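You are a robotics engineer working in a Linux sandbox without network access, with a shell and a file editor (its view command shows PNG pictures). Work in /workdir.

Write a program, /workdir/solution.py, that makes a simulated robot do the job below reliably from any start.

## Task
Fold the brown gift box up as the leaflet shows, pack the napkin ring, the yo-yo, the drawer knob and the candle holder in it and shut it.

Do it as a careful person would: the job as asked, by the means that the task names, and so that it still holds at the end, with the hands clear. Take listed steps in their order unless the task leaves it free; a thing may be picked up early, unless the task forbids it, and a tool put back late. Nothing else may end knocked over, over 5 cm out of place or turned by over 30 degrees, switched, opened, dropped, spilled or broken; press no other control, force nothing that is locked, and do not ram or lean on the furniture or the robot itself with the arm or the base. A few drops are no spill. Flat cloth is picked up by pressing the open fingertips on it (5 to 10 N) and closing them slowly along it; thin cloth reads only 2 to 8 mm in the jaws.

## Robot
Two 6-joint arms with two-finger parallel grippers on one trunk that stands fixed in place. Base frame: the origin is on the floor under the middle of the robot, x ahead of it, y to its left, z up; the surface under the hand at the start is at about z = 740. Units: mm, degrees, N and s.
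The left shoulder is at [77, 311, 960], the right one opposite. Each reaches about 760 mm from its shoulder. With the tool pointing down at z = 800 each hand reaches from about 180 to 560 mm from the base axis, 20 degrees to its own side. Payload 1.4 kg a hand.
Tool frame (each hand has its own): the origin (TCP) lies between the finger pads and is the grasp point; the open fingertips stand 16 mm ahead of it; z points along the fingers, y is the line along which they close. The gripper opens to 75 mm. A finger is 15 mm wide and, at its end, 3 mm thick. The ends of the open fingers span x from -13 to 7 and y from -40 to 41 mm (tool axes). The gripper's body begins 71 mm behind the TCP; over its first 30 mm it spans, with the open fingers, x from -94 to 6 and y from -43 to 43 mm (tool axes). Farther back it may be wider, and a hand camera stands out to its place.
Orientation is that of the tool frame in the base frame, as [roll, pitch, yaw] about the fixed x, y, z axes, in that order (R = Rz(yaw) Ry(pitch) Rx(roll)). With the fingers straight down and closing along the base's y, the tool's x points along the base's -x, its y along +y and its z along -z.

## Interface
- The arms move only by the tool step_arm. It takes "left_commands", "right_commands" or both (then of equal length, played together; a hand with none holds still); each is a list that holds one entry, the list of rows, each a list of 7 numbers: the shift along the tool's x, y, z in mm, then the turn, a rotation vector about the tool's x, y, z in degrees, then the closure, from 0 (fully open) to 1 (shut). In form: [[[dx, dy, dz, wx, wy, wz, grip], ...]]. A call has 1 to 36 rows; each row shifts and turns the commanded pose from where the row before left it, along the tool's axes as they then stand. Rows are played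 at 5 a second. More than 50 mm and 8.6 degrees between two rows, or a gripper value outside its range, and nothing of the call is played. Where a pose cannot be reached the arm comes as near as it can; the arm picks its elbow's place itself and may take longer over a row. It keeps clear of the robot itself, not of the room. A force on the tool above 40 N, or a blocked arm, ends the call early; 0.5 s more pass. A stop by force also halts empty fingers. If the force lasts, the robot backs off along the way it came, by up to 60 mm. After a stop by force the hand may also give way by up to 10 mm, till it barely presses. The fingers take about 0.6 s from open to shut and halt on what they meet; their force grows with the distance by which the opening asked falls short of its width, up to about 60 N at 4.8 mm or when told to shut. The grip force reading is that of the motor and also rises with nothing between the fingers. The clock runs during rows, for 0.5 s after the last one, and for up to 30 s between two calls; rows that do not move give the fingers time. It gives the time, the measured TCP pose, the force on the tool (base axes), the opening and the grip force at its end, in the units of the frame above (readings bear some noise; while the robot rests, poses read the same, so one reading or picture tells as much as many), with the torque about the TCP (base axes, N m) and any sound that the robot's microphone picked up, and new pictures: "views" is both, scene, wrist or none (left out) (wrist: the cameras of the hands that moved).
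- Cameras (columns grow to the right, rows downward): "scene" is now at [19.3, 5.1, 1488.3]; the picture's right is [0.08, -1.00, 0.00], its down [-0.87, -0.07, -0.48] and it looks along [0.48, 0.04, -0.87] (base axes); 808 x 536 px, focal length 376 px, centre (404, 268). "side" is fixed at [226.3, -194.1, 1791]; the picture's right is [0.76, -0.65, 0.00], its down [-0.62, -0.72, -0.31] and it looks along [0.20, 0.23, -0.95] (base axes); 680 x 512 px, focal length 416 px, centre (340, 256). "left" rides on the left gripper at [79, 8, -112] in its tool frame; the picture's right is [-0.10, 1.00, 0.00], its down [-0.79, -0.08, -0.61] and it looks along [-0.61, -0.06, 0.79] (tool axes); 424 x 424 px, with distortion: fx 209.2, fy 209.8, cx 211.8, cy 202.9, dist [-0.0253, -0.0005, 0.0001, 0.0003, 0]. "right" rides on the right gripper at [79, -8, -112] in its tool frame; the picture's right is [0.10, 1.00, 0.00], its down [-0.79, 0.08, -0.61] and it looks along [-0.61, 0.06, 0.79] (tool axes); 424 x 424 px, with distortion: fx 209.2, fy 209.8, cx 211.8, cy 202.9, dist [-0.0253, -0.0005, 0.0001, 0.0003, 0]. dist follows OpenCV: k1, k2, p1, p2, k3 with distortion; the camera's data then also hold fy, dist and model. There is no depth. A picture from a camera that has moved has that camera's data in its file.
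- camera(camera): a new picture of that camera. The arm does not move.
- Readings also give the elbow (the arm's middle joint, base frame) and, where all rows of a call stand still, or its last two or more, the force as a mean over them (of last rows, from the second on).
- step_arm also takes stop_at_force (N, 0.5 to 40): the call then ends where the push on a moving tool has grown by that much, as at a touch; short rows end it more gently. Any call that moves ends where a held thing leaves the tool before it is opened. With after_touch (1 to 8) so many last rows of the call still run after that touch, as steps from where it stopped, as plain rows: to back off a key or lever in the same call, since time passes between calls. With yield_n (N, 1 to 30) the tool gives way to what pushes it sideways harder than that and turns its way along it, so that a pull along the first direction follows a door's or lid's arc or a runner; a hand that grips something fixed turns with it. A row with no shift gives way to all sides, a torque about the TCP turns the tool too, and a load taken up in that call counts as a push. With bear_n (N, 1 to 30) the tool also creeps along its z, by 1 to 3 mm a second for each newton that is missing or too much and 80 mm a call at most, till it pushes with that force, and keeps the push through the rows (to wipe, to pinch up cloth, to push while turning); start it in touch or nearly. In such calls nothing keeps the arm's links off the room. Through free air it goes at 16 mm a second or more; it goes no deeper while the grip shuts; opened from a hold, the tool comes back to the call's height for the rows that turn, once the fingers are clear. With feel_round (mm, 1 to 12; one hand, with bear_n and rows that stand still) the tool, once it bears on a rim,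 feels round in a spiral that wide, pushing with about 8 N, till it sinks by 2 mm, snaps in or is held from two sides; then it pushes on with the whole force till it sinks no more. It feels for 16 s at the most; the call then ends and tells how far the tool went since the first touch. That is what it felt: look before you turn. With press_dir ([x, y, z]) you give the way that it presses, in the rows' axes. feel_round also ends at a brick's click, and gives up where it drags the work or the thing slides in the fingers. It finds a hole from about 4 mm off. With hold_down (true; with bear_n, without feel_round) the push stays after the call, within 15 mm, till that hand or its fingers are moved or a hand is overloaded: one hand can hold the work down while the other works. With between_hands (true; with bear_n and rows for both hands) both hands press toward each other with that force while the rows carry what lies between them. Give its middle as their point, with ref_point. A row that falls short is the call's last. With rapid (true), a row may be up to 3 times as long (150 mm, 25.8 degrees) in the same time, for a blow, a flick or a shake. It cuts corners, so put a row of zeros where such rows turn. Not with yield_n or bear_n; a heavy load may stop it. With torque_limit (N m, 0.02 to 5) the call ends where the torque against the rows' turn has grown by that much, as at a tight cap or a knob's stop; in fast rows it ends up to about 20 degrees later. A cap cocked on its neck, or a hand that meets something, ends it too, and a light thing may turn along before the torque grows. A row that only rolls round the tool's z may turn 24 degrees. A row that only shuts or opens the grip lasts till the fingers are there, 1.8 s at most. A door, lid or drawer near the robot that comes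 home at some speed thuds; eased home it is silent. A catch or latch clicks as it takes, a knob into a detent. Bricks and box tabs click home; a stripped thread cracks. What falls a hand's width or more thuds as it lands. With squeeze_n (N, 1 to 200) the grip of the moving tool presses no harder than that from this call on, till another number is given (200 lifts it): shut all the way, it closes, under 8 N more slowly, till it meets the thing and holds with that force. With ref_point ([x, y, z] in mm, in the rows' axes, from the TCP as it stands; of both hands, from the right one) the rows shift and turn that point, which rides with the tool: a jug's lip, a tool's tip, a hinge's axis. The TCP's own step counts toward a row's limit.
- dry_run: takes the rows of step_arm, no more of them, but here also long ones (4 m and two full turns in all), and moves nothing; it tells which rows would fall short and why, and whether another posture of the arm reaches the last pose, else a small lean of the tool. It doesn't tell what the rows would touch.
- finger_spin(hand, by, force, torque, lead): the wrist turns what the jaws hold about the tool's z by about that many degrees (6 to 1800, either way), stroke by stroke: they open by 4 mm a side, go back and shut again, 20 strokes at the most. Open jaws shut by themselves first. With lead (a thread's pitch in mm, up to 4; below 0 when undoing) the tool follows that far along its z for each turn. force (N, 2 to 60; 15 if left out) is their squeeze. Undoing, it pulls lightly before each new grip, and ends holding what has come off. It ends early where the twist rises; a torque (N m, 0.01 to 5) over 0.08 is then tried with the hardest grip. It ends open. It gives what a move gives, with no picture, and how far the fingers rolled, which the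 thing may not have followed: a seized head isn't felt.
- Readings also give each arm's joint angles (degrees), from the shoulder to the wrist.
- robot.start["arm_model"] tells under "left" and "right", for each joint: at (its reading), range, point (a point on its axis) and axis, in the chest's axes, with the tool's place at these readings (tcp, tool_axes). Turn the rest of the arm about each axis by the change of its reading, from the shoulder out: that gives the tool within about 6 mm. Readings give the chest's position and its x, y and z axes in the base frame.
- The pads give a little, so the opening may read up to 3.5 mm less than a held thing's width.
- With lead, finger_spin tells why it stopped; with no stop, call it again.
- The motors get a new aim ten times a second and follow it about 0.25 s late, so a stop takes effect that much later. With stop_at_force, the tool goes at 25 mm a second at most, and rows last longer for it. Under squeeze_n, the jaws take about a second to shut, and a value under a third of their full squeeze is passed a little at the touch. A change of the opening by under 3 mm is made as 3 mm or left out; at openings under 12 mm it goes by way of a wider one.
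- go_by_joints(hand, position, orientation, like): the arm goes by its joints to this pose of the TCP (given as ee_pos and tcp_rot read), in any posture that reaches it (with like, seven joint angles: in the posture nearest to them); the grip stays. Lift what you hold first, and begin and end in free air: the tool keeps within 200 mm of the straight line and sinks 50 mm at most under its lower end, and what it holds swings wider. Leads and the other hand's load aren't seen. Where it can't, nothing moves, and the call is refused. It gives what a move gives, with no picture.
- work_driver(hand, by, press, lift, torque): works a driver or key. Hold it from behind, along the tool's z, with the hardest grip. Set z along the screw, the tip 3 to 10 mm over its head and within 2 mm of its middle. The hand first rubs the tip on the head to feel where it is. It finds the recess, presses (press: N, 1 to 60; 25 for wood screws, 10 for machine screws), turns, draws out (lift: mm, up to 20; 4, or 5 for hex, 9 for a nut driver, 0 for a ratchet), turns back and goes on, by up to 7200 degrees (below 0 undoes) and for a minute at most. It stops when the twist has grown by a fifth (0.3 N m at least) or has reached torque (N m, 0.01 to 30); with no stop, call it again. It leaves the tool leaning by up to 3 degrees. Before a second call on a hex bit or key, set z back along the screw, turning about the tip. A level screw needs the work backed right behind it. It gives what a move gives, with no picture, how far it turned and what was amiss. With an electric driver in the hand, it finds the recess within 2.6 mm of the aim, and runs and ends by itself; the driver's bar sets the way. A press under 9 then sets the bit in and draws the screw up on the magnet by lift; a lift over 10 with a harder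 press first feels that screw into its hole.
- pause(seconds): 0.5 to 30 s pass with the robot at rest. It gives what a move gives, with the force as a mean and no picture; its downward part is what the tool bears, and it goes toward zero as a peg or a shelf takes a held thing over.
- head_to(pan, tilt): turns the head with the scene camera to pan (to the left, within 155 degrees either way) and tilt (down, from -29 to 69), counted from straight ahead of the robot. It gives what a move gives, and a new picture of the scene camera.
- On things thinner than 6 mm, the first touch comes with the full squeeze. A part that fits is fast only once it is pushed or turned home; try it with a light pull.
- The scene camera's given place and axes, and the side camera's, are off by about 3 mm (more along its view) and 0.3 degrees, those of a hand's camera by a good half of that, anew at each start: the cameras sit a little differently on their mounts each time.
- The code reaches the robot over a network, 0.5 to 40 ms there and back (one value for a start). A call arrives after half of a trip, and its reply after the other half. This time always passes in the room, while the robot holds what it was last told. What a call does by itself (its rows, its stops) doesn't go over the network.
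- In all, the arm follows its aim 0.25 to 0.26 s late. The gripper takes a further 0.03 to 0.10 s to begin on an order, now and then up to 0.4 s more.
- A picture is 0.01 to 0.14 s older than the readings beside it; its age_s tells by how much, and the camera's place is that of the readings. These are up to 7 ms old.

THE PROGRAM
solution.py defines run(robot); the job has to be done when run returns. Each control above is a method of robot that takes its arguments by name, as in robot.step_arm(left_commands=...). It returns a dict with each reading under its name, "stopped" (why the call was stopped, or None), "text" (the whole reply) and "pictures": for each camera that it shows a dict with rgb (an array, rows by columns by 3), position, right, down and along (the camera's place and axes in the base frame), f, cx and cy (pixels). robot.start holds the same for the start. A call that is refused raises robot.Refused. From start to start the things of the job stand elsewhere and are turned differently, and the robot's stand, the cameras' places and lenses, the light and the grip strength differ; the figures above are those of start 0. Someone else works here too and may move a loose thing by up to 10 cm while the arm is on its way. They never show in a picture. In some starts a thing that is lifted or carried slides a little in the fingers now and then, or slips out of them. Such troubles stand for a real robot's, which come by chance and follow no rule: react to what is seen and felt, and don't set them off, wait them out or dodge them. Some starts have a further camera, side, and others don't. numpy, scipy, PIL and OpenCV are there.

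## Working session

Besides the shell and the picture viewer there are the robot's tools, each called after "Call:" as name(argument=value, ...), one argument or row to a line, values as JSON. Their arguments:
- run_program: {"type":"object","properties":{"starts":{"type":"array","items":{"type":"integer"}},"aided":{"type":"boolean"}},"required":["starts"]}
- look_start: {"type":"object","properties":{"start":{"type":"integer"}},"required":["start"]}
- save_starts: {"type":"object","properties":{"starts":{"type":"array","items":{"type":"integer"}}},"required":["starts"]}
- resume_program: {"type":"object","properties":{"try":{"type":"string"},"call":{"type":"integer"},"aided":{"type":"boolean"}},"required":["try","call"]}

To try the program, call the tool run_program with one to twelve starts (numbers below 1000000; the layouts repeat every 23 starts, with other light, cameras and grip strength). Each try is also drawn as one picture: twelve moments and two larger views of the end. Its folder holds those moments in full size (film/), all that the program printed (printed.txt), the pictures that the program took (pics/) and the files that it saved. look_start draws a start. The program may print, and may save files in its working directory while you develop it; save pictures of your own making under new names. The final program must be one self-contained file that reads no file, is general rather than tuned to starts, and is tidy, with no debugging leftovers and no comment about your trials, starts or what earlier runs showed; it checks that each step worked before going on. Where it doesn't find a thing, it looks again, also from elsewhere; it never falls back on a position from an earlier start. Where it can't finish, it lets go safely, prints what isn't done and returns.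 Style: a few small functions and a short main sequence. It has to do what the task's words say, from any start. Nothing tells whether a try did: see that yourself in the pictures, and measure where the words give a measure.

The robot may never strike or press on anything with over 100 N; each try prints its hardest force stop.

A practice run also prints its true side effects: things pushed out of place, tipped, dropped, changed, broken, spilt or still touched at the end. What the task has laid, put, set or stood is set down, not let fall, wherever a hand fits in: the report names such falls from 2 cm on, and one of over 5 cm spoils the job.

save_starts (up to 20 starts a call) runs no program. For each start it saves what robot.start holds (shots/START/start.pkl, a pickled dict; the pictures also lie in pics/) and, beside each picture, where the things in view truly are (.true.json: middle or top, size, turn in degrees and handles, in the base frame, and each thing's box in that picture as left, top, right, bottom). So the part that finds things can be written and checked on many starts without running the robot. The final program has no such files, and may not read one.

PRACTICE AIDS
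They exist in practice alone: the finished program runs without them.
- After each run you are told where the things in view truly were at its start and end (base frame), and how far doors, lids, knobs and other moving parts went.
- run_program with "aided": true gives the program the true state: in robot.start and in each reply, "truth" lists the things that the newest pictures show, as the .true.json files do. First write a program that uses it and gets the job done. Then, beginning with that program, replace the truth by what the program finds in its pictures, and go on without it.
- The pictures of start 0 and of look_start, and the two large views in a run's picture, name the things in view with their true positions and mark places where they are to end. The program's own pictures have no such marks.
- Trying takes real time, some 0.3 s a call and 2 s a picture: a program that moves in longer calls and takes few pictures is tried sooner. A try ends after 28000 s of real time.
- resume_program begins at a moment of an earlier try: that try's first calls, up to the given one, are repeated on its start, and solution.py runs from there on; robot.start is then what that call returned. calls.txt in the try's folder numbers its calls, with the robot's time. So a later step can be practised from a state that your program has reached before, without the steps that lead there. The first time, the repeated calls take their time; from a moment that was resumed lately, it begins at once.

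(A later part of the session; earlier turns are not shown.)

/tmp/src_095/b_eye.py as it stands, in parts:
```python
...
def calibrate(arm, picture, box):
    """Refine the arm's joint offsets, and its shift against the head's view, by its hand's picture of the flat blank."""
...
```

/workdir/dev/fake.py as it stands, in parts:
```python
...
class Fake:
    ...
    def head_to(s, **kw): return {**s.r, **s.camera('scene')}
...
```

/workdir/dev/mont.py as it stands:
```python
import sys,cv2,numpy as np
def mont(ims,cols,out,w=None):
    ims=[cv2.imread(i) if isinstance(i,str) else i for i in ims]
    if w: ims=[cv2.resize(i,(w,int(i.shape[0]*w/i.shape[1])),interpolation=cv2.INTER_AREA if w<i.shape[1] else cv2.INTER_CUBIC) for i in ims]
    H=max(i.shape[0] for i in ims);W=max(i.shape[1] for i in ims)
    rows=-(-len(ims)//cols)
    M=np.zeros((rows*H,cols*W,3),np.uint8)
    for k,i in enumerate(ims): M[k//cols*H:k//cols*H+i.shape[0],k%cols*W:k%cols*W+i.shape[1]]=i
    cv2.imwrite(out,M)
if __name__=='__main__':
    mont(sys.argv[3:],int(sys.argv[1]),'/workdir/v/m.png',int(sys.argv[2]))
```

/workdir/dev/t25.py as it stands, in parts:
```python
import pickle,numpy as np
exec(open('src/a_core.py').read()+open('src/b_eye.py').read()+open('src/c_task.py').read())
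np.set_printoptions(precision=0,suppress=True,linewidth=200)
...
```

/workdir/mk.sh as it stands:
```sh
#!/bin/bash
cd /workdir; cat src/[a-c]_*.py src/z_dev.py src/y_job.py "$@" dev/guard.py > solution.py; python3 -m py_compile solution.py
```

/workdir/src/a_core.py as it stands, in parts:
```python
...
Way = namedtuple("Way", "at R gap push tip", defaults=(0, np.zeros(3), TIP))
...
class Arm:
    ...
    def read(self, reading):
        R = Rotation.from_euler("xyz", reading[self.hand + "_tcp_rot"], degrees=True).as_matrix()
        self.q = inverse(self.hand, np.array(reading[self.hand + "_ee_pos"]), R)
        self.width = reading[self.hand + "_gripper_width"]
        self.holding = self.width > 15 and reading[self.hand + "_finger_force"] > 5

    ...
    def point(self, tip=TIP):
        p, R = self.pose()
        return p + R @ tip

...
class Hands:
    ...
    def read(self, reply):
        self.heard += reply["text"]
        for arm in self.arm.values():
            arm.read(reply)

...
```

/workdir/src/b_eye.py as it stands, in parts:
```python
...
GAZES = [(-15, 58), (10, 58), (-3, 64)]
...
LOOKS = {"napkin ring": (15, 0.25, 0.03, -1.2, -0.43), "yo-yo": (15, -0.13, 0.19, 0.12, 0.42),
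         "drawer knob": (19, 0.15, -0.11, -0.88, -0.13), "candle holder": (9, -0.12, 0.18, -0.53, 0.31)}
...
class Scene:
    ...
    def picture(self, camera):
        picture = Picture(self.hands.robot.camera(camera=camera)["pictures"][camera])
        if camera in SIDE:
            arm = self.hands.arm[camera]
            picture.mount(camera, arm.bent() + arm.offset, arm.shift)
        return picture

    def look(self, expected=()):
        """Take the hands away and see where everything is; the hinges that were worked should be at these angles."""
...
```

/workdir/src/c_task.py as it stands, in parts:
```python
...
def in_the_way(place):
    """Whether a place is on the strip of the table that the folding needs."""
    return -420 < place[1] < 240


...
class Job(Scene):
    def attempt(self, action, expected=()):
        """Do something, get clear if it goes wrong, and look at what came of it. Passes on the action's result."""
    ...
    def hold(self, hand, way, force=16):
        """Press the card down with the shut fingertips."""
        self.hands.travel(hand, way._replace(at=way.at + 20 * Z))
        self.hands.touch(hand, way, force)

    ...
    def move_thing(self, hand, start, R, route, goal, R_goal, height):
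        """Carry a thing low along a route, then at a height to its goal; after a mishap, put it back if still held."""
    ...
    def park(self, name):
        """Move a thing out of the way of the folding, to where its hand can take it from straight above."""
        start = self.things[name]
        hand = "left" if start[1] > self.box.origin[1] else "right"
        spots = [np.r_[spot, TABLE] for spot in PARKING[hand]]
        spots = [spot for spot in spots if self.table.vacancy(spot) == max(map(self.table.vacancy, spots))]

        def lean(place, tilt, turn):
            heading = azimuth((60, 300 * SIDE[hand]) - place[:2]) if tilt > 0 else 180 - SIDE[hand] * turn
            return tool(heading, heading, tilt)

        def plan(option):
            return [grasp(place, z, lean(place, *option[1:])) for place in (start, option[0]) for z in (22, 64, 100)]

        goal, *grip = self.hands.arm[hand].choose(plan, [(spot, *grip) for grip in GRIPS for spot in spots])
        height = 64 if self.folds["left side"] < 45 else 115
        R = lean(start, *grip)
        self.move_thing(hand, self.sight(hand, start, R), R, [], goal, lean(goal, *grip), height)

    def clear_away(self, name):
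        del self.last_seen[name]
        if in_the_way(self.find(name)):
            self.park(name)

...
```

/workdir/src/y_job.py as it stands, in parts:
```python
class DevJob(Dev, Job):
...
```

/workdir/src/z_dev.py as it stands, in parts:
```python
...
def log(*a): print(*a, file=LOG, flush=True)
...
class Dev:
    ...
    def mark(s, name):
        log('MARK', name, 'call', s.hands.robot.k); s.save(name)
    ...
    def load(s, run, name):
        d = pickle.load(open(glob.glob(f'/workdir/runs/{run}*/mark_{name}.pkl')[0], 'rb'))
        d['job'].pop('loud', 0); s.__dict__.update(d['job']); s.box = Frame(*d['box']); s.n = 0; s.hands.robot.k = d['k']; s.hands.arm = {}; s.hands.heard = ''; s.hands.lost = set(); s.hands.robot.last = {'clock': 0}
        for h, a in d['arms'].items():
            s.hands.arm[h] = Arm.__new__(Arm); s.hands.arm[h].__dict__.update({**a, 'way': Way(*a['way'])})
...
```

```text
truly, at the start (base frame, mm): brown gift box middle [463.0, 74.0, 741.0], turned -118.0 degrees; napkin ring middle [412.0, 336.0, 754.0], turned 176.0 degrees; brown gift box inside top [465.0, 74.0, 743.0], turned -118.0 degrees; yo-yo middle [466.0, 410.0, 754.0], turned -169.0 degrees; drawer knob middle [401.0, -128.0, 753.0], turned 152.0 degrees; candle holder middle [386.0, -265.0, 753.0], turned -125.0 degrees; brown gift box inner wall middle [344.0, 138.0, 741.0], turned to 0.0 degrees (shut 90.0, open 0.0); brown gift box wall top middle [366.0, 126.0, 741.0], turned to -0.0 degrees (shut 90.0, open 0.0); brown gift box left front ear middle [440.0, 216.0, 741.0], turned to -0.0 degrees (shut 90.0, open 0.0); brown gift box front wall middle [389.0, 114.0, 741.0], turned to -0.0 degrees (shut 90.0, open 0.0); brown gift box right front ear middle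 [333.0, 15.0, 741.0], turned to -0.0 degrees (shut 90.0, open 0.0); brown gift box left side middle [517.0, 175.0, 741.0], turned to 0.0 degrees (shut 90.0, open 0.0); brown gift box right side middle [410.0, -26.0, 741.0], turned to 0.0 degrees (shut 90.0, open 0.0); brown gift box right back ear middle [483.0, -66.0, 741.0], turned to 0.0 degrees (shut 90.0, open 0.0); brown gift box left back ear middle [591.0, 135.0, 741.0], turned to 0.0 degrees (shut 90.0, open 0.0); brown gift box back wall middle [538.0, 35.0, 741.0], turned to -0.0 degrees (shut 90.0, open 0.0)
truly, at the end (base frame, mm): brown gift box middle [342.0, -5.0, 741.0], turned -180.0 degrees; brown gift box inside top [342.0, -7.0, 743.0], turned -180.0 degrees; yo-yo middle [291.0, -17.0, 757.0], turned -125.0 degrees; drawer knob middle [383.0, 21.0, 756.0], turned 90.0 degrees; candle holder middle [363.0, -29.0, 756.0], turned -177.0 degrees; brown gift box wall top middle [341.0, 53.0, 787.0], turned to 85.0 degrees (shut 90.0, open 0.0); brown gift box front wall middle [341.0, 56.0, 764.0], turned to 89.3 degrees (shut 90.0, open 0.0); brown gift box back wall middle [342.0, -68.0, 764.0], turned to 87.1 degrees (shut 90.0, open 0.0); brown gift box right back ear middle [275.0, -64.0, 764.0], turned to 89.3 degrees (shut 90.0, open 0.0); brown gift box right front ear middle [278.0, 53.0, 765.0], turned to 89.6 degrees (shut 90.0, open 0.0); brown gift box inner wall middle [341.0, 49.0, 765.0], turned to 94.0 degrees (shut 90.0, open 0.0); brown gift box lid flap middle [341.0, 45.0, 772.0], turned to 88.1 degrees (shut 90.0, open 0.0); brown gift box left front ear middle [405.0, 53.0, 765.0], turned to 89.6 degrees (shut 90.0, open 0.0); brown gift box left back ear middle [408.0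, -64.0, 764.0], turned to 89.3 degrees (shut 90.0, open 0.0); brown gift box lid middle [342.0, -13.0, 788.0], turned to 91.1 degrees (shut 90.0, open 0.0); brown gift box right lid wing middle [258.0, -10.0, 772.0], turned to 100.1 degrees (shut 90.0, open 0.0)
truly, parts that move: brown gift box inner wall turns from 90 (shut) to 0 (open) degrees: 0 at the start, 0 to 109.6 on the way, 94 at the end; brown gift box wall top turns from 90 (shut) to 0 (open) degrees: -0 at the start, -0 to 85.1 on the way, 85 at the end; brown gift box left front ear turns from 90 (shut) to 0 (open) degrees: -0 at the start, -14.5 to 161.4 on the way, 89.6 at the end; brown gift box front wall turns from 90 (shut) to 0 (open) degrees: -0 at the start, -0 to 90.3 on the way, 89.3 at the end; brown gift box right front ear turns from 90 (shut) to 0 (open) degrees: -0 at the start, -15.1 to 162.3 on the way, 89.6 at the end; brown gift box left side turns from 90 (shut) to 0 (open) degrees: 0 at the start, -0.1 to 141.4 on the way, 88.9 at the end; brown gift box right side turns from 90 (shut) to 0 (open) degrees: 0 at the start, -0.1 to 141.7 on the way, 88.9 at the end; brown gift box right back ear turns from 90 (shut) to 0 (open) degrees: 0 at the start, -15 to 165.2 on the way, 89.3 at the end
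The box is folded, packed and shut.

start 155: the program ran to its end; ended at 1189 s after 636 calls; force stops 0; side effects: none; picture: runs/160_start155/film.png
truly, at the start (base frame, mm): brown gift box middle [348.0, -22.0, 741.0], turned -79.0 degrees; napkin ring middle [430.0, 202.0, 754.0], turned -80.0 degrees; brown gift box inside top [350.0, -22.0, 743.0], turned -79.0 degrees; yo-yo middle [501.0, 291.0, 754.0], turned 0.0 degrees; drawer knob middle [362.0, -276.0, 753.0], turned -173.0 degrees; candle holder middle [403.0, -370.0, 753.0], turned -110.0 degrees; brown gift box right side middle [369.0, -134.0, 741.0], turned to 0.0 degrees (shut 90.0, open 0.0); brown gift box left side middle [327.0, 90.0, 741.0], turned to 0.0 degrees (shut 90.0, open 0.0); brown gift box right front ear middle [284.0, -150.0, 741.0], turned to -0.0 degrees (shut 90.0, open 0.0); brown gift box left front ear middle [242.0, 74.0, 741.0], turned to -0.0 degrees (shut 90.0, open 0.0); brown gift box left back ear middle [409.0, 105.0, 741.0], turned to 0.0 degrees (shut 90.0, open 0.0); brown gift box right back ear middle [451.0, -119.0, 741.0], turned to 0.0 degrees (shut 90.0, open 0.0); brown gift box front wall middle [265.0, -38.0, 741.0], turned to -0.0 degrees (shut 90.0, open 0.0); brown gift box wall top middle [240.0, -43.0, 741.0], turned to -0.0 degrees (shut 90.0, open 0.0); brown gift box back wall middle [431.0, -7.0, 741.0], turned to -0.0 degrees (shut 90.0, open 0.0); brown gift box left lid wing middle [492.0, 110.0, 741.0], turned to 0.0 degrees (shut 90.0, open 0.0)
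truly, at the end (base frame, mm): brown gift box middle [340.0, 0.0, 741.0], turned -180.0 degrees; napkin ring middle [323.0, 24.0, 757.0], turned -135.0 degrees; brown gift box inside top [340.0, -1.0, 743.0], turned -180.0 degrees; yo-yo middle [284.0, -5.0, 757.0], turned 45.0 degrees; drawer knob middle [378.0, 23.0, 756.0], turned 127.0 degrees; candle holder middle [362.0, -24.0, 756.0], turned -159.0 degrees; brown gift box wall top middle [340.0, 59.0, 787.0], turned to 89.3 degrees (shut 90.0, open 0.0); box leaflet middle [691.0, 368.0, 873.0], turned -94.0 degrees; brown gift box back wall middle [341.0, -62.0, 764.0], turned to 87.5 degrees (shut 90.0, open 0.0); brown gift box right back ear middle [275.0, -59.0, 764.0], turned to 89.8 degrees (shut 90.0, open 0.0); brown gift box front wall middle [340.0, 62.0, 764.0], turned to 89.3 degrees (shut 90.0, open 0.0); brown gift box right front ear middle [277.0, 58.0, 764.0], turned to 89.6 degrees (shut 90.0, open 0.0); brown gift box inner wall middle [340.0, 55.0, 764.0], turned to 89.8 degrees (shut 90.0, open 0.0); brown gift box left back ear middle [407.0, -58.0, 764.0], turned to 89.8 degrees (shut 90.0, open 0.0); brown gift box lid flap middle [340.0, 50.0, 762.0], turned to 84.0 degrees (shut 90.0, open 0.0); brown gift box left front ear middle [403.0, 59.0, 764.0], turned to 89.6 degrees (shut 90.0, open 0.0)
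truly, parts that move: brown gift box right side turns from 90 (shut) to 0 (open) degrees: 0 at the start, -0.1 to 140.5 on the way, 89.7 at the end; brown gift box left side turns from 90 (shut) to 0 (open) degrees: 0 at the start, -0.1 to 141.4 on the way, 89.7 at the end; brown gift box right front ear turns from 90 (shut) to 0 (open) degrees: -0 at the start, -12.3 to 161.2 on the way, 89.6 at the end; brown gift box left front ear turns from 90 (shut) to 0 (open) degrees: -0 at the start, -14.3 to 164.6 on the way, 89.6 at the end; brown gift box left back ear turns from 90 (shut) to 0 (open) degrees: 0 at the start, -14.3 to 166.6 on the way, 89.8 at the end; brown gift box right back ear turns from 90 (shut) to 0 (open) degrees: 0 at the start, -12.3 to 165.2 on the way, 89.8 at the end; brown gift box front wall turns from 90 (shut) to 0 (open) degrees: -0 at the start, -0 to 90.6 on the way, 89.3 at the end; brown gift box wall top turns from 90 (shut) to 0 (open) degrees: -0 at the start, -0 to 97.8 on the way, 89.3 at the end
Trouble: a thing is no longer where it was
The box is folded, packed and shut.

start 156: the program ran to its end; ended at 1198 s after 646 calls; force stops 0; side effects: none; picture: runs/160_start156/film.png
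truly, at the start (base frame, mm): brown gift box middle [424.0, -158.0, 741.0], turned -120.0 degrees; napkin ring middle [210.0, 73.0, 754.0], turned 123.0 degrees; brown gift box inside top [425.0, -159.0, 743.0], turned -120.0 degrees; yo-yo middle [400.0, 191.0, 754.0], turned 92.0 degrees; drawer knob middle [363.0, -372.0, 753.0], turned 76.0 degrees; candle holder middle [297.0, 33.0, 753.0], turned 59.0 degrees; brown gift box right side middle [367.0, -257.0, 741.0], turned to 0.0 degrees (shut 90.0, open 0.0); brown gift box right front ear middle [292.0, -214.0, 741.0], turned to -0.0 degrees (shut 90.0, open 0.0); brown gift box right back ear middle [440.0, -298.0, 741.0], turned to 0.0 degrees (shut 90.0, open 0.0); brown gift box front wall middle [350.0, -116.0, 741.0], turned to -0.0 degrees (shut 90.0, open 0.0); brown gift box wall top middle [328.0, -103.0, 741.0], turned to -0.0 degrees (shut 90.0, open 0.0); brown gift box back wall middle [497.0, -200.0, 741.0], turned to -0.0 degrees (shut 90.0, open 0.0); brown gift box inner wall middle [306.0, -90.0, 741.0], turned to 0.0 degrees (shut 90.0, open 0.0); brown gift box right lid wing middle [516.0, -330.0, 741.0], turned to 0.0 degrees (shut 90.0, open 0.0); brown gift box left front ear middle [405.0, -16.0, 741.0], turned to -0.0 degrees (shut 90.0, open 0.0); brown gift box lid middle [565.0, -239.0, 741.0], turned to -0.0 degrees (shut 90.0, open 0.0)
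truly, at the end (base frame, mm): brown gift box middle [351.0, -7.0, 741.0], turned -179.0 degrees; napkin ring middle [336.0, 14.0, 757.0], turned 70.0 degrees; brown gift box inside top [351.0, -9.0, 743.0], turned -179.0 degrees; yo-yo middle [303.0, -21.0, 757.0], turned 138.0 degrees; drawer knob middle [393.0, 10.0, 756.0], turned 17.0 degrees; candle holder middle [373.0, -29.0, 756.0], turned 8.0 degrees; box leaflet middle [637.0, 353.0, 873.0], turned -75.0 degrees; brown gift box back wall middle [352.0, -69.0, 764.0], turned to 87.4 degrees (shut 90.0, open 0.0); brown gift box wall top middle [350.0, 52.0, 787.0], turned to 90.2 degrees (shut 90.0, open 0.0); brown gift box front wall middle [350.0, 55.0, 764.0], turned to 89.3 degrees (shut 90.0, open 0.0); brown gift box left back ear middle [418.0, -64.0, 764.0], turned to 89.4 degrees (shut 90.0, open 0.0); brown gift box right front ear middle [287.0, 50.0, 764.0], turned to 89.6 degrees (shut 90.0, open 0.0); brown gift box inner wall middle [350.0, 48.0, 764.0], turned to 88.9 degrees (shut 90.0, open 0.0); brown gift box lid flap middle [350.0, 43.0, 762.0], turned to 83.9 degrees (shut 90.0, open 0.0); brown gift box left front ear middle [413.0, 53.0, 764.0], turned to 89.6 degrees (shut 90.0, open 0.0); brown gift box lid middle [351.0, -14.0, 783.0], turned to 95.6 degrees (shut 90.0, open 0.0)
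truly, parts that move: brown gift box right side turns from 90 (shut) to 0 (open) degrees: 0 at the start, -0.1 to 140.4 on the way, 89.7 at the end; brown gift box right front ear turns from 90 (shut) to 0 (open) degrees: -0 at the start, -12.3 to 161.3 on the way, 89.6 at the end; brown gift box right back ear turns from 90 (shut) to 0 (open) degrees: 0 at the start, -12.3 to 162.6 on the way, 89.4 at the end; brown gift box front wall turns from 90 (shut) to 0 (open) degrees: -0 at the start, -0 to 90.5 on the way, 89.3 at the end; brown gift box wall top turns from 90 (shut) to 0 (open) degrees: -0 at the start, -0 to 96.7 on the way, 90.2 at the end; brown gift box back wall turns from 90 (shut) to 0 (open) degrees: -0 at the start, -0.3 to 90.6 on the way, 87.4 at the end; brown gift box inner wall turns from 90 (shut) to 0 (open) degrees: 0 at the start, 0 to 108.2 on the way, 88.9 at the end; brown gift box right lid wing turns from 90 (shut) to 0 (open) degrees: 0 at the start, 0 to 172 on the way, 102.3 at the end
The box is folded, packed and shut.

start 174: the program ran to its end; ended at 290 s after 166 calls; force stops 0; side effects: none; picture: runs/160_start174/film.png
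truly, at the start (base frame, mm): brown gift box middle [426.0, -241.0, 741.0], turned 86.0 degrees; napkin ring middle [550.0, -31.0, 754.0], turned 88.0 degrees; brown gift box inside top [425.0, -241.0, 743.0], turned 86.0 degrees; yo-yo middle [536.0, 98.0, 754.0], turned 177.0 degrees; drawer knob middle [673.0, -316.0, 753.0], turned 163.0 degrees; candle holder middle [380.0, -447.0, 753.0], turned -84.0 degrees; brown gift box back wall middle [342.0, -235.0, 741.0], turned to -0.0 degrees (shut 90.0, open 0.0); brown gift box lid middle [264.0, -229.0, 741.0], turned to -0.0 degrees (shut 90.0, open 0.0); brown gift box left lid wing middle [253.0, -332.0, 741.0], turned to 0.0 degrees (shut 90.0, open 0.0); brown gift box left back ear middle [334.0, -348.0, 741.0], turned to 0.0 degrees (shut 90.0, open 0.0); brown gift box lid flap middle [189.0, -223.0, 741.0], turned to -0.0 degrees (shut 90.0, open 0.0); brown gift box right lid wing middle [269.0, -125.0, 741.0], turned to 0.0 degrees (shut 90.0, open 0.0); brown gift box right back ear middle [352.0, -121.0, 741.0], turned to 0.0 degrees (shut 90.0, open 0.0); brown gift box left side middle [418.0, -355.0, 741.0], turned to 0.0 degrees (shut 90.0, open 0.0); brown gift box right side middle [435.0, -127.0, 741.0], turned to 0.0 degrees (shut 90.0, open 0.0); brown gift box front wall middle [510.0, -247.0, 741.0], turned to -0.0 degrees (shut 90.0, open 0.0)
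truly, at the end (base frame, mm): brown gift box middle [426.0, -241.0, 741.0], turned 86.0 degrees; napkin ring middle [433.0, 286.0, 754.0], turned 119.0 degrees; brown gift box inside top [425.0, -241.0, 743.0], turned 86.0 degrees; yo-yo middle [351.0, 284.0, 754.0], turned -164.0 degrees; drawer knob middle [721.0, -341.0, 753.0], turned 152.0 degrees; candle holder middle [380.0, -447.0, 753.0], turned -84.0 degrees; brown gift box left back ear middle [334.0, -348.0, 741.0], turned to 0.0 degrees (shut 90.0, open 0.0); brown gift box left lid wing middle [253.0, -332.0, 741.0], turned to 0.0 degrees (shut 90.0, open 0.0); brown gift box left side middle [418.0, -355.0, 741.0], turned to 0.0 degrees (shut 90.0, open 0.0); brown gift box back wall middle [342.0, -235.0, 741.0], turned to -0.0 degrees (shut 90.0, open 0.0); brown gift box lid middle [264.0, -229.0, 741.0], turned to -0.0 degrees (shut 90.0, open 0.0); brown gift box left front ear middle [504.0, -361.0, 741.0], turned to -0.0 degrees (shut 90.0, open 0.0); brown gift box lid flap middle [189.0, -223.0, 741.0], turned to -0.0 degrees (shut 90.0, open 0.0); brown gift box front wall middle [510.0, -247.0, 741.0], turned to -0.0 degrees (shut 90.0, open 0.0); brown gift box wall top middle [536.0, -249.0, 741.0], turned to -0.0 degrees (shut 90.0, open 0.0); brown gift box right lid wing middle [269.0, -125.0, 741.0], turned to 0.0 degrees (shut 90.0, open 0.0)
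truly, parts that move: brown gift box back wall turns from 90 (shut) to 0 (open) degrees: -0 at the start, -0 to -0 on the way, -0 at the end; brown gift box lid turns from 90 (shut) to 0 (open) degrees: -0 at the start, -0 to -0 on the way, -0 at the end; brown gift box left lid wing turns from 90 (shut) to 0 (open) degrees: 0 at the start, 0 to 0 on the way, 0 at the end; brown gift box left back ear turns from 90 (shut) to 0 (open) degrees: 0 at the start, 0 to 0 on the way, 0 at the end; brown gift box lid flap turns from 90 (shut) to 0 (open) degrees: -0 at the start, -0 to -0 on the way, -0 at the end; brown gift box right lid wing turns from 90 (shut) to 0 (open) degrees: 0 at the start, 0 to 0 on the way, 0 at the end; brown gift box right back ear turns from 90 (shut) to 0 (open) degrees: 0 at the start, 0 to 0 on the way, 0 at the end; brown gift box left side turns from 90 (shut) to 0 (open) degrees: 0 at the start, 0 to 0 on the way, 0 at the end
Trouble: the jaws missed a thing
Trouble: the jaws missed a thing
Trouble: the jaws missed a thing
Trouble: the jaws missed a thing
Trouble: the jaws missed a thing
Trouble: a thing is no longer where it was
Trouble: a thing is no longer where it was
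Trouble: a thing is no longer where it was
Trouble: a thing is no longer where it was
Trouble: a thing is no longer where it was
Stopped: the box could not be brought where the hands can work it. Not done: laying the blank out, raising the sides, turning the ears in, locking the front wall, folding the lid's wings and flap, packing the things, shutting the lid.
```

```bash
cd /workdir && ls runs/160_start174/pics | grep png | tr '\n' ' '; python3 - <<'EOF'
import glob,cv2,sys,numpy as np
sys.path.insert(0,'dev')
from mont import mont
fs=sorted(glob.glob('runs/160_start174/pics/*.png'), key=lambda f:int(f.split('/')[-1].split('_')[0]))
r=[f for f in fs if 'right' in f][5:]
s=[f for f in fs if 'scene' in f][3:]
ims=[]
for f in r[:10]:
    im=cv2.resize(cv2.imread(f)[:340],(280,225),interpolation=cv2.INTER_AREA); cv2.putText(im,f.split('/')[-1][:-4],(3,16),0,.55,(0,0,255),2); ims.append(im)
for f in s[:10]:
    im=cv2.resize(cv2.imread(f)[120:345,400:680],(280,225)); cv2.putText(im,f.split('/')[-1][:-4],(3,16),0,.55,(0,0,255),2); ims.append(im)
mont(ims,5,'v/m.png')
EOF
```

```text
000_left.png 000_right.png 000_scene.png 000_side.png 001_scene.png 004_scene.png 006_left.png 009_left.png 011_left.png 014_left.png 016_scene.png 018_right.png 021_right.png 023_right.png 026_right.png 028_scene.png 033_right.png 044_scene.png 049_left.png 072_scene.png 077_left.png 098_scene.png 102_right.png 114_scene.png 118_right.png 128_scene.png 131_right.png 142_scene.png 146_right.png 157_scene.png 161_right.png 165_scene.png 169_right.png 173_scene.png 177_right.png 181_scene.png 185_right.png 188_scene.png 192_right.png 195_scene.png 
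```

View /workdir/v/m.png

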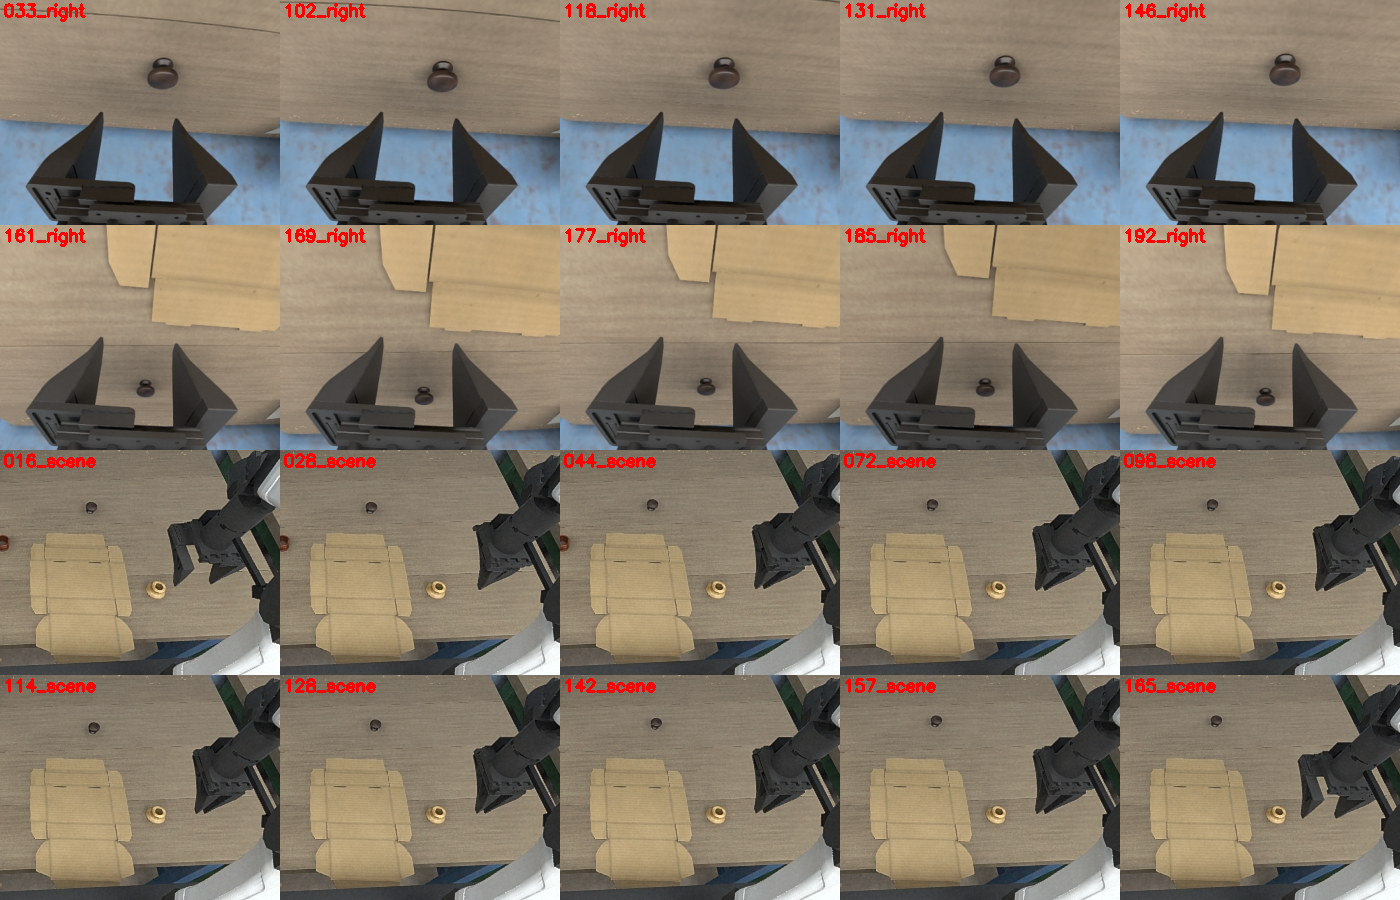

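```bash
cd /workdir && cat > dev/h9.py <<'EOF'
def pick(s, hand, place, R):
    a = s.hands.arm[hand]; t = min((np.array(s.T[n]['centre']) for n in LOOKS if n in s.T), key=lambda c: np.linalg.norm(c[:2] - place[:2]))
    try: Job.pick(s, hand, place, R)
    finally:
        log('   pick', hand[0], place, 'true', t, 'tcp', a.point(np.zeros(3)), f'tilt {np.degrees(np.arccos(min(1, -R[2, 2]))):.0f} w{a.width:.1f}', 'F', s.hands.robot.last[hand + '_finger_force'], 'q', a.q)
        s.picture(hand); log('   #', s.n - 1)
DevJob.pick = pick
def run(robot):
    j = DevJob(robot)
    j.hands.robot.head_to(pan=GAZES[-1][0], tilt=GAZES[-1][1]); j.look(); j.calibrate(); j.mark('cal')
    log({k: v for k, v in j.T['drawer knob'].items()})
    for _ in range(3):
        if in_the_way(j.things['drawer knob']): j.attempt(partial(j.clear_away, 'drawer knob'))
EOF
./mk.sh dev/h9.py; grep -n "LOOKS" src/b_eye.py | head -3; sed -n '/^class ThingView/,/^class Scene/p' src/b_eye.py
```

```text
228:LOOKS = {"napkin ring": (15, 0.25, 0.03, -1.2, -0.43), "yo-yo": (15, -0.13, 0.19, 0.12, 0.42),
272:            costs.append([np.linalg.norm((look - known[1:]) / (0.055, 0.06, 0.3, 0.3)) + doubt for known in LOOKS.values()])
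276:                name, (height, *_) = list(LOOKS.items())[k]
class ThingView(TopView):
    """Finds the small round things."""

    def __init__(self, picture, low=(140, -620), high=(800, 560)):
        super().__init__(picture, low, high, 14)
        light = self.colour[..., 2]
        usual = median_filter(cv2.blur(light * (self.grey < 0.5), (3, 9))[::8], (19, 1))
        self.light = light - cv2.resize(usual, light.shape[::-1])
        odd = np.maximum(ramp(self.warm, 0.1, 0.2), ramp(abs(self.light), 0.18, 0.32)).astype("f4")
        self.odd = cv2.morphologyEx(odd, cv2.MORPH_CLOSE, (disc(5) > 0).astype("u1"))
        self.odd[:, np.arange(low[0], high[0]) < BODY[0] + 17] = 0  # the robot's base and its shadow
        self.foreign = cv2.blur(self.grey, (13, 13)) > 0.8

    def on_table(self, box, folds, tolerance=3.5):
        covered = self.foreign | (cv2.dilate(self.draw(box, folds), np.ones((9, 9))) > 50)
        odd = self.odd * ~covered
        around = 1 - cv2.filter2D(1 - np.maximum(odd, covered), -1, disc(44, 36), borderType=cv2.BORDER_CONSTANT)
        return self.name(odd, cv2.filter2D(odd, -1, disc(17)) - around, tolerance)

    def vacancy(self, place):
        """How bare the table is round a place; all bare places are as good as each other."""
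        x, y = np.round(self.pixels(place + 14 * Z)).astype(int)
        return -max((self.odd[y - 40:y + 41, x - 40:x + 41] * disc(40)).sum(), 0.03)

    def name(self, odd, score, tolerance):
        """Where the things are that look most like the blobs with the best scores."""
        places, costs, index = [], [], np.indices(odd.shape, "f4")[::-1]
        while score.max() > 0.45 and len(places) < 10:
            _, best, _, (x, y) = cv2.minMaxLoc(score)
            cv2.circle(score, (x, y), 38, 0, -1)
            part, centre = np.s_[..., max(y - 50, 0):y + 50, max(x - 50, 0):x + 50], np.array([x, y])
            for _ in range(5):
                r = np.hypot(*(index[part] - centre[:, None, None]))
                weight = odd[part] * (r < 34)
                centre = (index[part] * weight).sum((1, 2)) / weight.sum()
            red, yellow, _ = self.colour[part[1:]][r < 17].T
            look = np.r_[np.percentile(red - yellow, 85), np.percentile(yellow, 15),
                         np.percentile(self.light[part][r < 17], (10, 90))]
            places.append(self.low + centre)
            doubt = 5 * (1 - best) + 1.5 * ramp(abs(places[-1][1]), 430, 490)  # the floor shows past the table's ends
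            costs.append([np.linalg.norm((look - known[1:]) / (0.055, 0.06, 0.3, 0.3)) + doubt for known in LOOKS.values()])
        found = {}
        for blob, k in zip(*linear_sum_assignment(np.minimum(np.reshape(costs, (-1, 4)), tolerance))):
            if costs[blob][k] < tolerance:
                name, (height, *_) = list(LOOKS.items())[k]
                share = (self.eye[2] - TABLE - height) / (self.eye[2] - self.height)
                found[name] = np.r_[self.eye[:2] + (places[blob] - self.eye[:2]) * share, TABLE]
        return found


class Scene:
```

Call:
run_program(
  starts=[174],
  aided=true,
)

```text
start 174: the program ran to its end; ended at 108 s after 66 calls; force stops 0; side effects: none; picture: runs/161_start174/film.png
truly, at the start (base frame, mm): brown gift box middle [426.0, -241.0, 741.0], turned 86.0 degrees; napkin ring middle [550.0, -31.0, 754.0], turned 88.0 degrees; brown gift box inside top [425.0, -241.0, 743.0], turned 86.0 degrees; yo-yo middle [536.0, 98.0, 754.0], turned 177.0 degrees; drawer knob middle [673.0, -316.0, 753.0], turned 163.0 degrees; candle holder middle [380.0, -447.0, 753.0], turned -84.0 degrees; brown gift box back wall middle [342.0, -235.0, 741.0], turned to -0.0 degrees (shut 90.0, open 0.0); brown gift box lid middle [264.0, -229.0, 741.0], turned to -0.0 degrees (shut 90.0, open 0.0); brown gift box left lid wing middle [253.0, -332.0, 741.0], turned to 0.0 degrees (shut 90.0, open 0.0); brown gift box left back ear middle [334.0, -348.0, 741.0], turned to 0.0 degrees (shut 90.0, open 0.0); brown gift box lid flap middle [189.0, -223.0, 741.0], turned to -0.0 degrees (shut 90.0, open 0.0); brown gift box right lid wing middle [269.0, -125.0, 741.0], turned to 0.0 degrees (shut 90.0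, open 0.0); brown gift box right back ear middle [352.0, -121.0, 741.0], turned to 0.0 degrees (shut 90.0, open 0.0); brown gift box left side middle [418.0, -355.0, 741.0], turned to 0.0 degrees (shut 90.0, open 0.0); brown gift box right side middle [435.0, -127.0, 741.0], turned to 0.0 degrees (shut 90.0, open 0.0); brown gift box front wall middle [510.0, -247.0, 741.0], turned to -0.0 degrees (shut 90.0, open 0.0)
truly, at the end (base frame, mm): brown gift box middle [426.0, -241.0, 741.0], turned 86.0 degrees; napkin ring middle [550.0, -31.0, 754.0], turned 88.0 degrees; brown gift box inside top [425.0, -241.0, 743.0], turned 86.0 degrees; yo-yo middle [536.0, 98.0, 754.0], turned 177.0 degrees; drawer knob middle [705.0, -332.0, 753.0], turned -179.0 degrees; candle holder middle [380.0, -447.0, 753.0], turned -84.0 degrees; brown gift box left back ear middle [334.0, -348.0, 741.0], turned to 0.0 degrees (shut 90.0, open 0.0); brown gift box left lid wing middle [253.0, -332.0, 741.0], turned to 0.0 degrees (shut 90.0, open 0.0); brown gift box left side middle [418.0, -355.0, 741.0], turned to 0.0 degrees (shut 90.0, open 0.0); brown gift box back wall middle [342.0, -235.0, 741.0], turned to -0.0 degrees (shut 90.0, open 0.0); brown gift box lid middle [264.0, -229.0, 741.0], turned to -0.0 degrees (shut 90.0, open 0.0); brown gift box left front ear middle [504.0, -361.0, 741.0], turned to -0.0 degrees (shut 90.0, open 0.0); brown gift box lid flap middle [189.0, -223.0, 741.0], turned to -0.0 degrees (shut 90.0, open 0.0); brown gift box front wall middle [510.0, -247.0, 741.0], turned to -0.0 degrees (shut 90.0, open 0.0); brown gift box wall top middle [536.0, -249.0, 741.0], turned to -0.0 degrees (shut 90.0, open 0.0); brown gift box right lid wing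 middle [269.0, -125.0, 741.0], turned to 0.0 degrees (shut 90.0, open 0.0)
truly, parts that move: brown gift box back wall turns from 90 (shut) to 0 (open) degrees: -0 at the start, -0 to -0 on the way, -0 at the end; brown gift box lid turns from 90 (shut) to 0 (open) degrees: -0 at the start, -0 to -0 on the way, -0 at the end; brown gift box left lid wing turns from 90 (shut) to 0 (open) degrees: 0 at the start, 0 to 0 on the way, 0 at the end; brown gift box left back ear turns from 90 (shut) to 0 (open) degrees: 0 at the start, 0 to 0 on the way, 0 at the end; brown gift box lid flap turns from 90 (shut) to 0 (open) degrees: -0 at the start, -0 to -0 on the way, -0 at the end; brown gift box right lid wing turns from 90 (shut) to 0 (open) degrees: 0 at the start, 0 to 0 on the way, 0 at the end; brown gift box right back ear turns from 90 (shut) to 0 (open) degrees: 0 at the start, 0 to 0 on the way, 0 at the end; brown gift box left side turns from 90 (shut) to 0 (open) degrees: 0 at the start, 0 to 0 on the way, 0 at the end
Trouble: the jaws missed a thing
Trouble: the jaws missed a thing
Trouble: the jaws missed a thing
```

```bash
cd /workdir && cat $(ls -d runs/* | tail -1)/log.txt | cut -c1-330
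```

```text
   #0 [ 427. -235.   85.] bias (0.8 6.0 -0.6) [DK NR Y CH]
   #5 [ 427. -235.   85.] (0.1 -0.0 0.0) [DK NR Y CH]
   #10 [ 427. -235.   85.] (0.0 -0.0 0.0) [DK NR Y CH]
   calib l [161, 133, 142, 135] [-0.2, -0.3, 0.2, -2.9, -0.8, -3.4] [-0.  0.  0.]
   calib r [159, 124, 102] [2.6, 0.0, -0.5, -1.2, 0.9, -0.5] [3. 7. 0.]
MARK cal call 24
{'name': 'drawer knob', 'centre': [673.0, -316.0, 753.0], 'size': [35.0, 35.0, 27.0], 'yaw': 163.0, 'tilt': 0, 'foot_top_z': [740.0, 767.0]}
36s c24 clear_away drawer knob
   hover error r [ 3.  4. -7.]
   pick r [ 658. -290.  740.] true [ 673. -316.  753.] tcp [ 657. -291.  761.] tilt 40 w0.0 F 32.6 q [-2. 60. 71. 10. 90.  1.]
   # 12
   TROUBLE the jaws missed a thing
   #13 [ 427. -235.   85.] (-0.0 0.1 0.1) [DK NR Y CH]
60s c38 clear_away drawer knob
   hover error r [ 1.  4. -8.]
   pick r [ 668. -297.  740.] true [ 684. -325.  753.] tcp [ 667. -295.  760.] tilt 40 w0.0 F 30.1 q [-3. 62. 65. 12. 90.  2.]
   # 15
   TROUBLE the jaws missed a thing
   #16 [ 427. -235.   86.] (-0.1 0.1 0.1) [DK NR Y CH]
84s c52 clear_away drawer knob
   hover error r [ 1.  3. -6.]
   hover error r [ 1.  3. -8.]
   pick r [ 677. -300.  740.] true [ 695. -328.  753.] tcp [ 679. -298.  763.] tilt 40 w0.0 F 7.8 q [-3. 65. 60. 15. 90.  1.]
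   # 18
   TROUBLE the jaws missed a thing
   #19 [ 427. -235.   85.] (0.1 0.0 0.0) [DK NR Y CH]
```

```bash
cd /workdir && python3 - <<'EOF'
p='src/c_task.py'; s=open(p).read()
old='''        R = lean(start, *grip)
        self.move_thing(hand, self.sight(hand, start, R), R, [], goal, lean(goal, *grip), height)
'''
new='''        R = lean(start, *grip)
        start = self.sight(hand, start, R)
        if grip[0] >= 20:  # a slanting view tells the distance only if the hand's height is known
            self.hold(hand, Way(start + grip[0] / 10 * Z, R, 75), 5)
            start = self.sight(hand, start, R)
        self.move_thing(hand, start, R, [], goal, lean(goal, *grip), height)
'''
assert old in s
s=s.replace(old,new); open(p,'w').write(s)
EOF
cat > dev/h10.py <<'EOF'
exec(open('/workdir/dev/h9.py').read().split('def run')[0])
def sight(s, hand, place, R):
    p = Job.sight(s, hand, place, R); log('   sight', place, '->', p, 'shift', s.hands.arm[hand].shift, '#', s.n - 1); return p
DevJob.sight = sight
def run(robot):
    j = DevJob(robot); j.load('161_start174', 'cal'); j.loud = ('clear_away',); j.picture('scene'); j.look()
    for _ in range(2):
        if in_the_way(j.things['drawer knob']): j.attempt(partial(j.clear_away, 'drawer knob'))
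EOF
./mk.sh dev/h10.py
```

```text
(no output)
```

Call:
resume_program(
  try="161_start174",
  call=24,
  aided=true,
)

```text
start 174: the program ran to its end; ended at 108 s after 48 calls; force stops 0; side effects: none; picture: runs/162_start174/film.png
truly, at the start (base frame, mm): brown gift box middle [426.0, -241.0, 741.0], turned 86.0 degrees; napkin ring middle [550.0, -31.0, 754.0], turned 88.0 degrees; brown gift box inside top [425.0, -241.0, 743.0], turned 86.0 degrees; yo-yo middle [536.0, 98.0, 754.0], turned 177.0 degrees; drawer knob middle [673.0, -316.0, 753.0], turned 163.0 degrees; candle holder middle [380.0, -447.0, 753.0], turned -84.0 degrees; brown gift box back wall middle [342.0, -235.0, 741.0], turned to -0.0 degrees (shut 90.0, open 0.0); brown gift box lid middle [264.0, -229.0, 741.0], turned to -0.0 degrees (shut 90.0, open 0.0); brown gift box left lid wing middle [253.0, -332.0, 741.0], turned to 0.0 degrees (shut 90.0, open 0.0); brown gift box left back ear middle [334.0, -348.0, 741.0], turned to 0.0 degrees (shut 90.0, open 0.0); brown gift box lid flap middle [189.0, -223.0, 741.0], turned to -0.0 degrees (shut 90.0, open 0.0); brown gift box right lid wing middle [269.0, -125.0, 741.0], turned to 0.0 degrees (shut 90.0, open 0.0); brown gift box right back ear middle [352.0, -121.0, 741.0], turned to 0.0 degrees (shut 90.0, open 0.0); brown gift box left side middle [418.0, -355.0, 741.0], turned to 0.0 degrees (shut 90.0, open 0.0); brown gift box right side middle [435.0, -127.0, 741.0], turned to 0.0 degrees (shut 90.0, open 0.0); brown gift box front wall middle [510.0, -247.0, 741.0], turned to -0.0 degrees (shut 90.0, open 0.0)
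truly, at the end (base frame, mm): brown gift box middle [426.0, -241.0, 741.0], turned 86.0 degrees; napkin ring middle [550.0, -31.0, 754.0], turned 88.0 degrees; brown gift box inside top [425.0, -241.0, 743.0], turned 86.0 degrees; yo-yo middle [536.0, 98.0, 754.0], turned 177.0 degrees; drawer knob middle [690.0, -325.0, 753.0], turned -163.0 degrees; candle holder middle [380.0, -447.0, 753.0], turned -84.0 degrees; brown gift box left back ear middle [334.0, -348.0, 741.0], turned to 0.0 degrees (shut 90.0, open 0.0); brown gift box left lid wing middle [253.0, -332.0, 741.0], turned to 0.0 degrees (shut 90.0, open 0.0); brown gift box left side middle [418.0, -355.0, 741.0], turned to 0.0 degrees (shut 90.0, open 0.0); brown gift box back wall middle [342.0, -235.0, 741.0], turned to -0.0 degrees (shut 90.0, open 0.0); brown gift box lid middle [264.0, -229.0, 741.0], turned to -0.0 degrees (shut 90.0, open 0.0); brown gift box left front ear middle [504.0, -361.0, 741.0], turned to -0.0 degrees (shut 90.0, open 0.0); brown gift box lid flap middle [189.0, -223.0, 741.0], turned to -0.0 degrees (shut 90.0, open 0.0); brown gift box front wall middle [510.0, -247.0, 741.0], turned to -0.0 degrees (shut 90.0, open 0.0); brown gift box wall top middle [536.0, -249.0, 741.0], turned to -0.0 degrees (shut 90.0, open 0.0); brown gift box right lid wing middle [269.0, -125.0, 741.0], turned to 0.0 degrees (shut 90.0, open 0.0)
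truly, parts that move: brown gift box back wall turns from 90 (shut) to 0 (open) degrees: -0 at the start, -0 to -0 on the way, -0 at the end; brown gift box lid turns from 90 (shut) to 0 (open) degrees: -0 at the start, -0 to -0 on the way, -0 at the end; brown gift box left lid wing turns from 90 (shut) to 0 (open) degrees: 0 at the start, 0 to 0 on the way, 0 at the end; brown gift box left back ear turns from 90 (shut) to 0 (open) degrees: 0 at the start, 0 to 0 on the way, 0 at the end; brown gift box lid flap turns from 90 (shut) to 0 (open) degrees: -0 at the start, -0 to -0 on the way, -0 at the end; brown gift box right lid wing turns from 90 (shut) to 0 (open) degrees: 0 at the start, 0 to 0 on the way, 0 at the end; brown gift box right back ear turns from 90 (shut) to 0 (open) degrees: 0 at the start, 0 to 0 on the way, 0 at the end; brown gift box left side turns from 90 (shut) to 0 (open) degrees: 0 at the start, 0 to 0 on the way, 0 at the end
Trouble: the jaws missed a thing
Trouble: the jaws missed a thing
```

```bash
cd /workdir && cat $(ls -d runs/* | tail -1)/log.txt | cut -c1-250
```

```text
   #1 [ 427. -235.   85.] (0.0 -0.0 0.1) [DK NR Y CH]
0s c26 clear_away drawer knob
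   sight [ 669. -310.  740.] -> [ 657. -290.  740.] shift [3. 7. 0.] # 2
   height r 6.4
   sight [ 657. -290.  740.] -> [ 655. -286.  740.] shift [3. 7. 6.] # 3
64 r pick<pick [ -33. -229.   20.] e [-0.  2. -2.] F [-2. -1.  1.] w0.0 
   pick r [ 655. -286.  740.] true [ 673. -316.  753.] tcp [ 653. -286.  760.] tilt 40 w0.0 F 32.4 q [-1. 60. 72.  8. 90.  2.]
   # 4
   TROUBLE the jaws missed a thing
68 r let_go<recover [ -35. -196.   54.] e [-0.  3. -6.] F [-1. -5. -2.] w15.2 
   #5 [ 427. -235.   86.] (0.1 -0.0 0.1) [DK NR Y CH]
72s c49 clear_away drawer knob
   hover error r [-0.  2. -5.]
   sight [ 678. -314.  740.] -> [ 663. -294.  740.] shift [3. 7. 6.] # 6
   height r 6.6
   sight [ 663. -294.  740.] -> [ 663. -290.  740.] shift [3. 7. 7.] # 7
100 r pick<pick [ -36. -237.   20.] e [-0.  2. -2.] F [ 1. -1. -1.] w0.0 
   pick r [ 663. -290.  740.] true [ 681. -321.  753.] tcp [ 661. -290.  760.] tilt 40 w0.0 F 29.4 q [-2. 62. 68. 10. 91.  1.]
   # 8
   TROUBLE the jaws missed a thing
104 r let_go<recover [ -40. -203.   54.] e [-1.  4. -7.] F [-0. -4. -1.] w15.2 
   #9 [ 427. -235.   86.] (0.1 -0.0 0.1) [DK NR Y CH]
```

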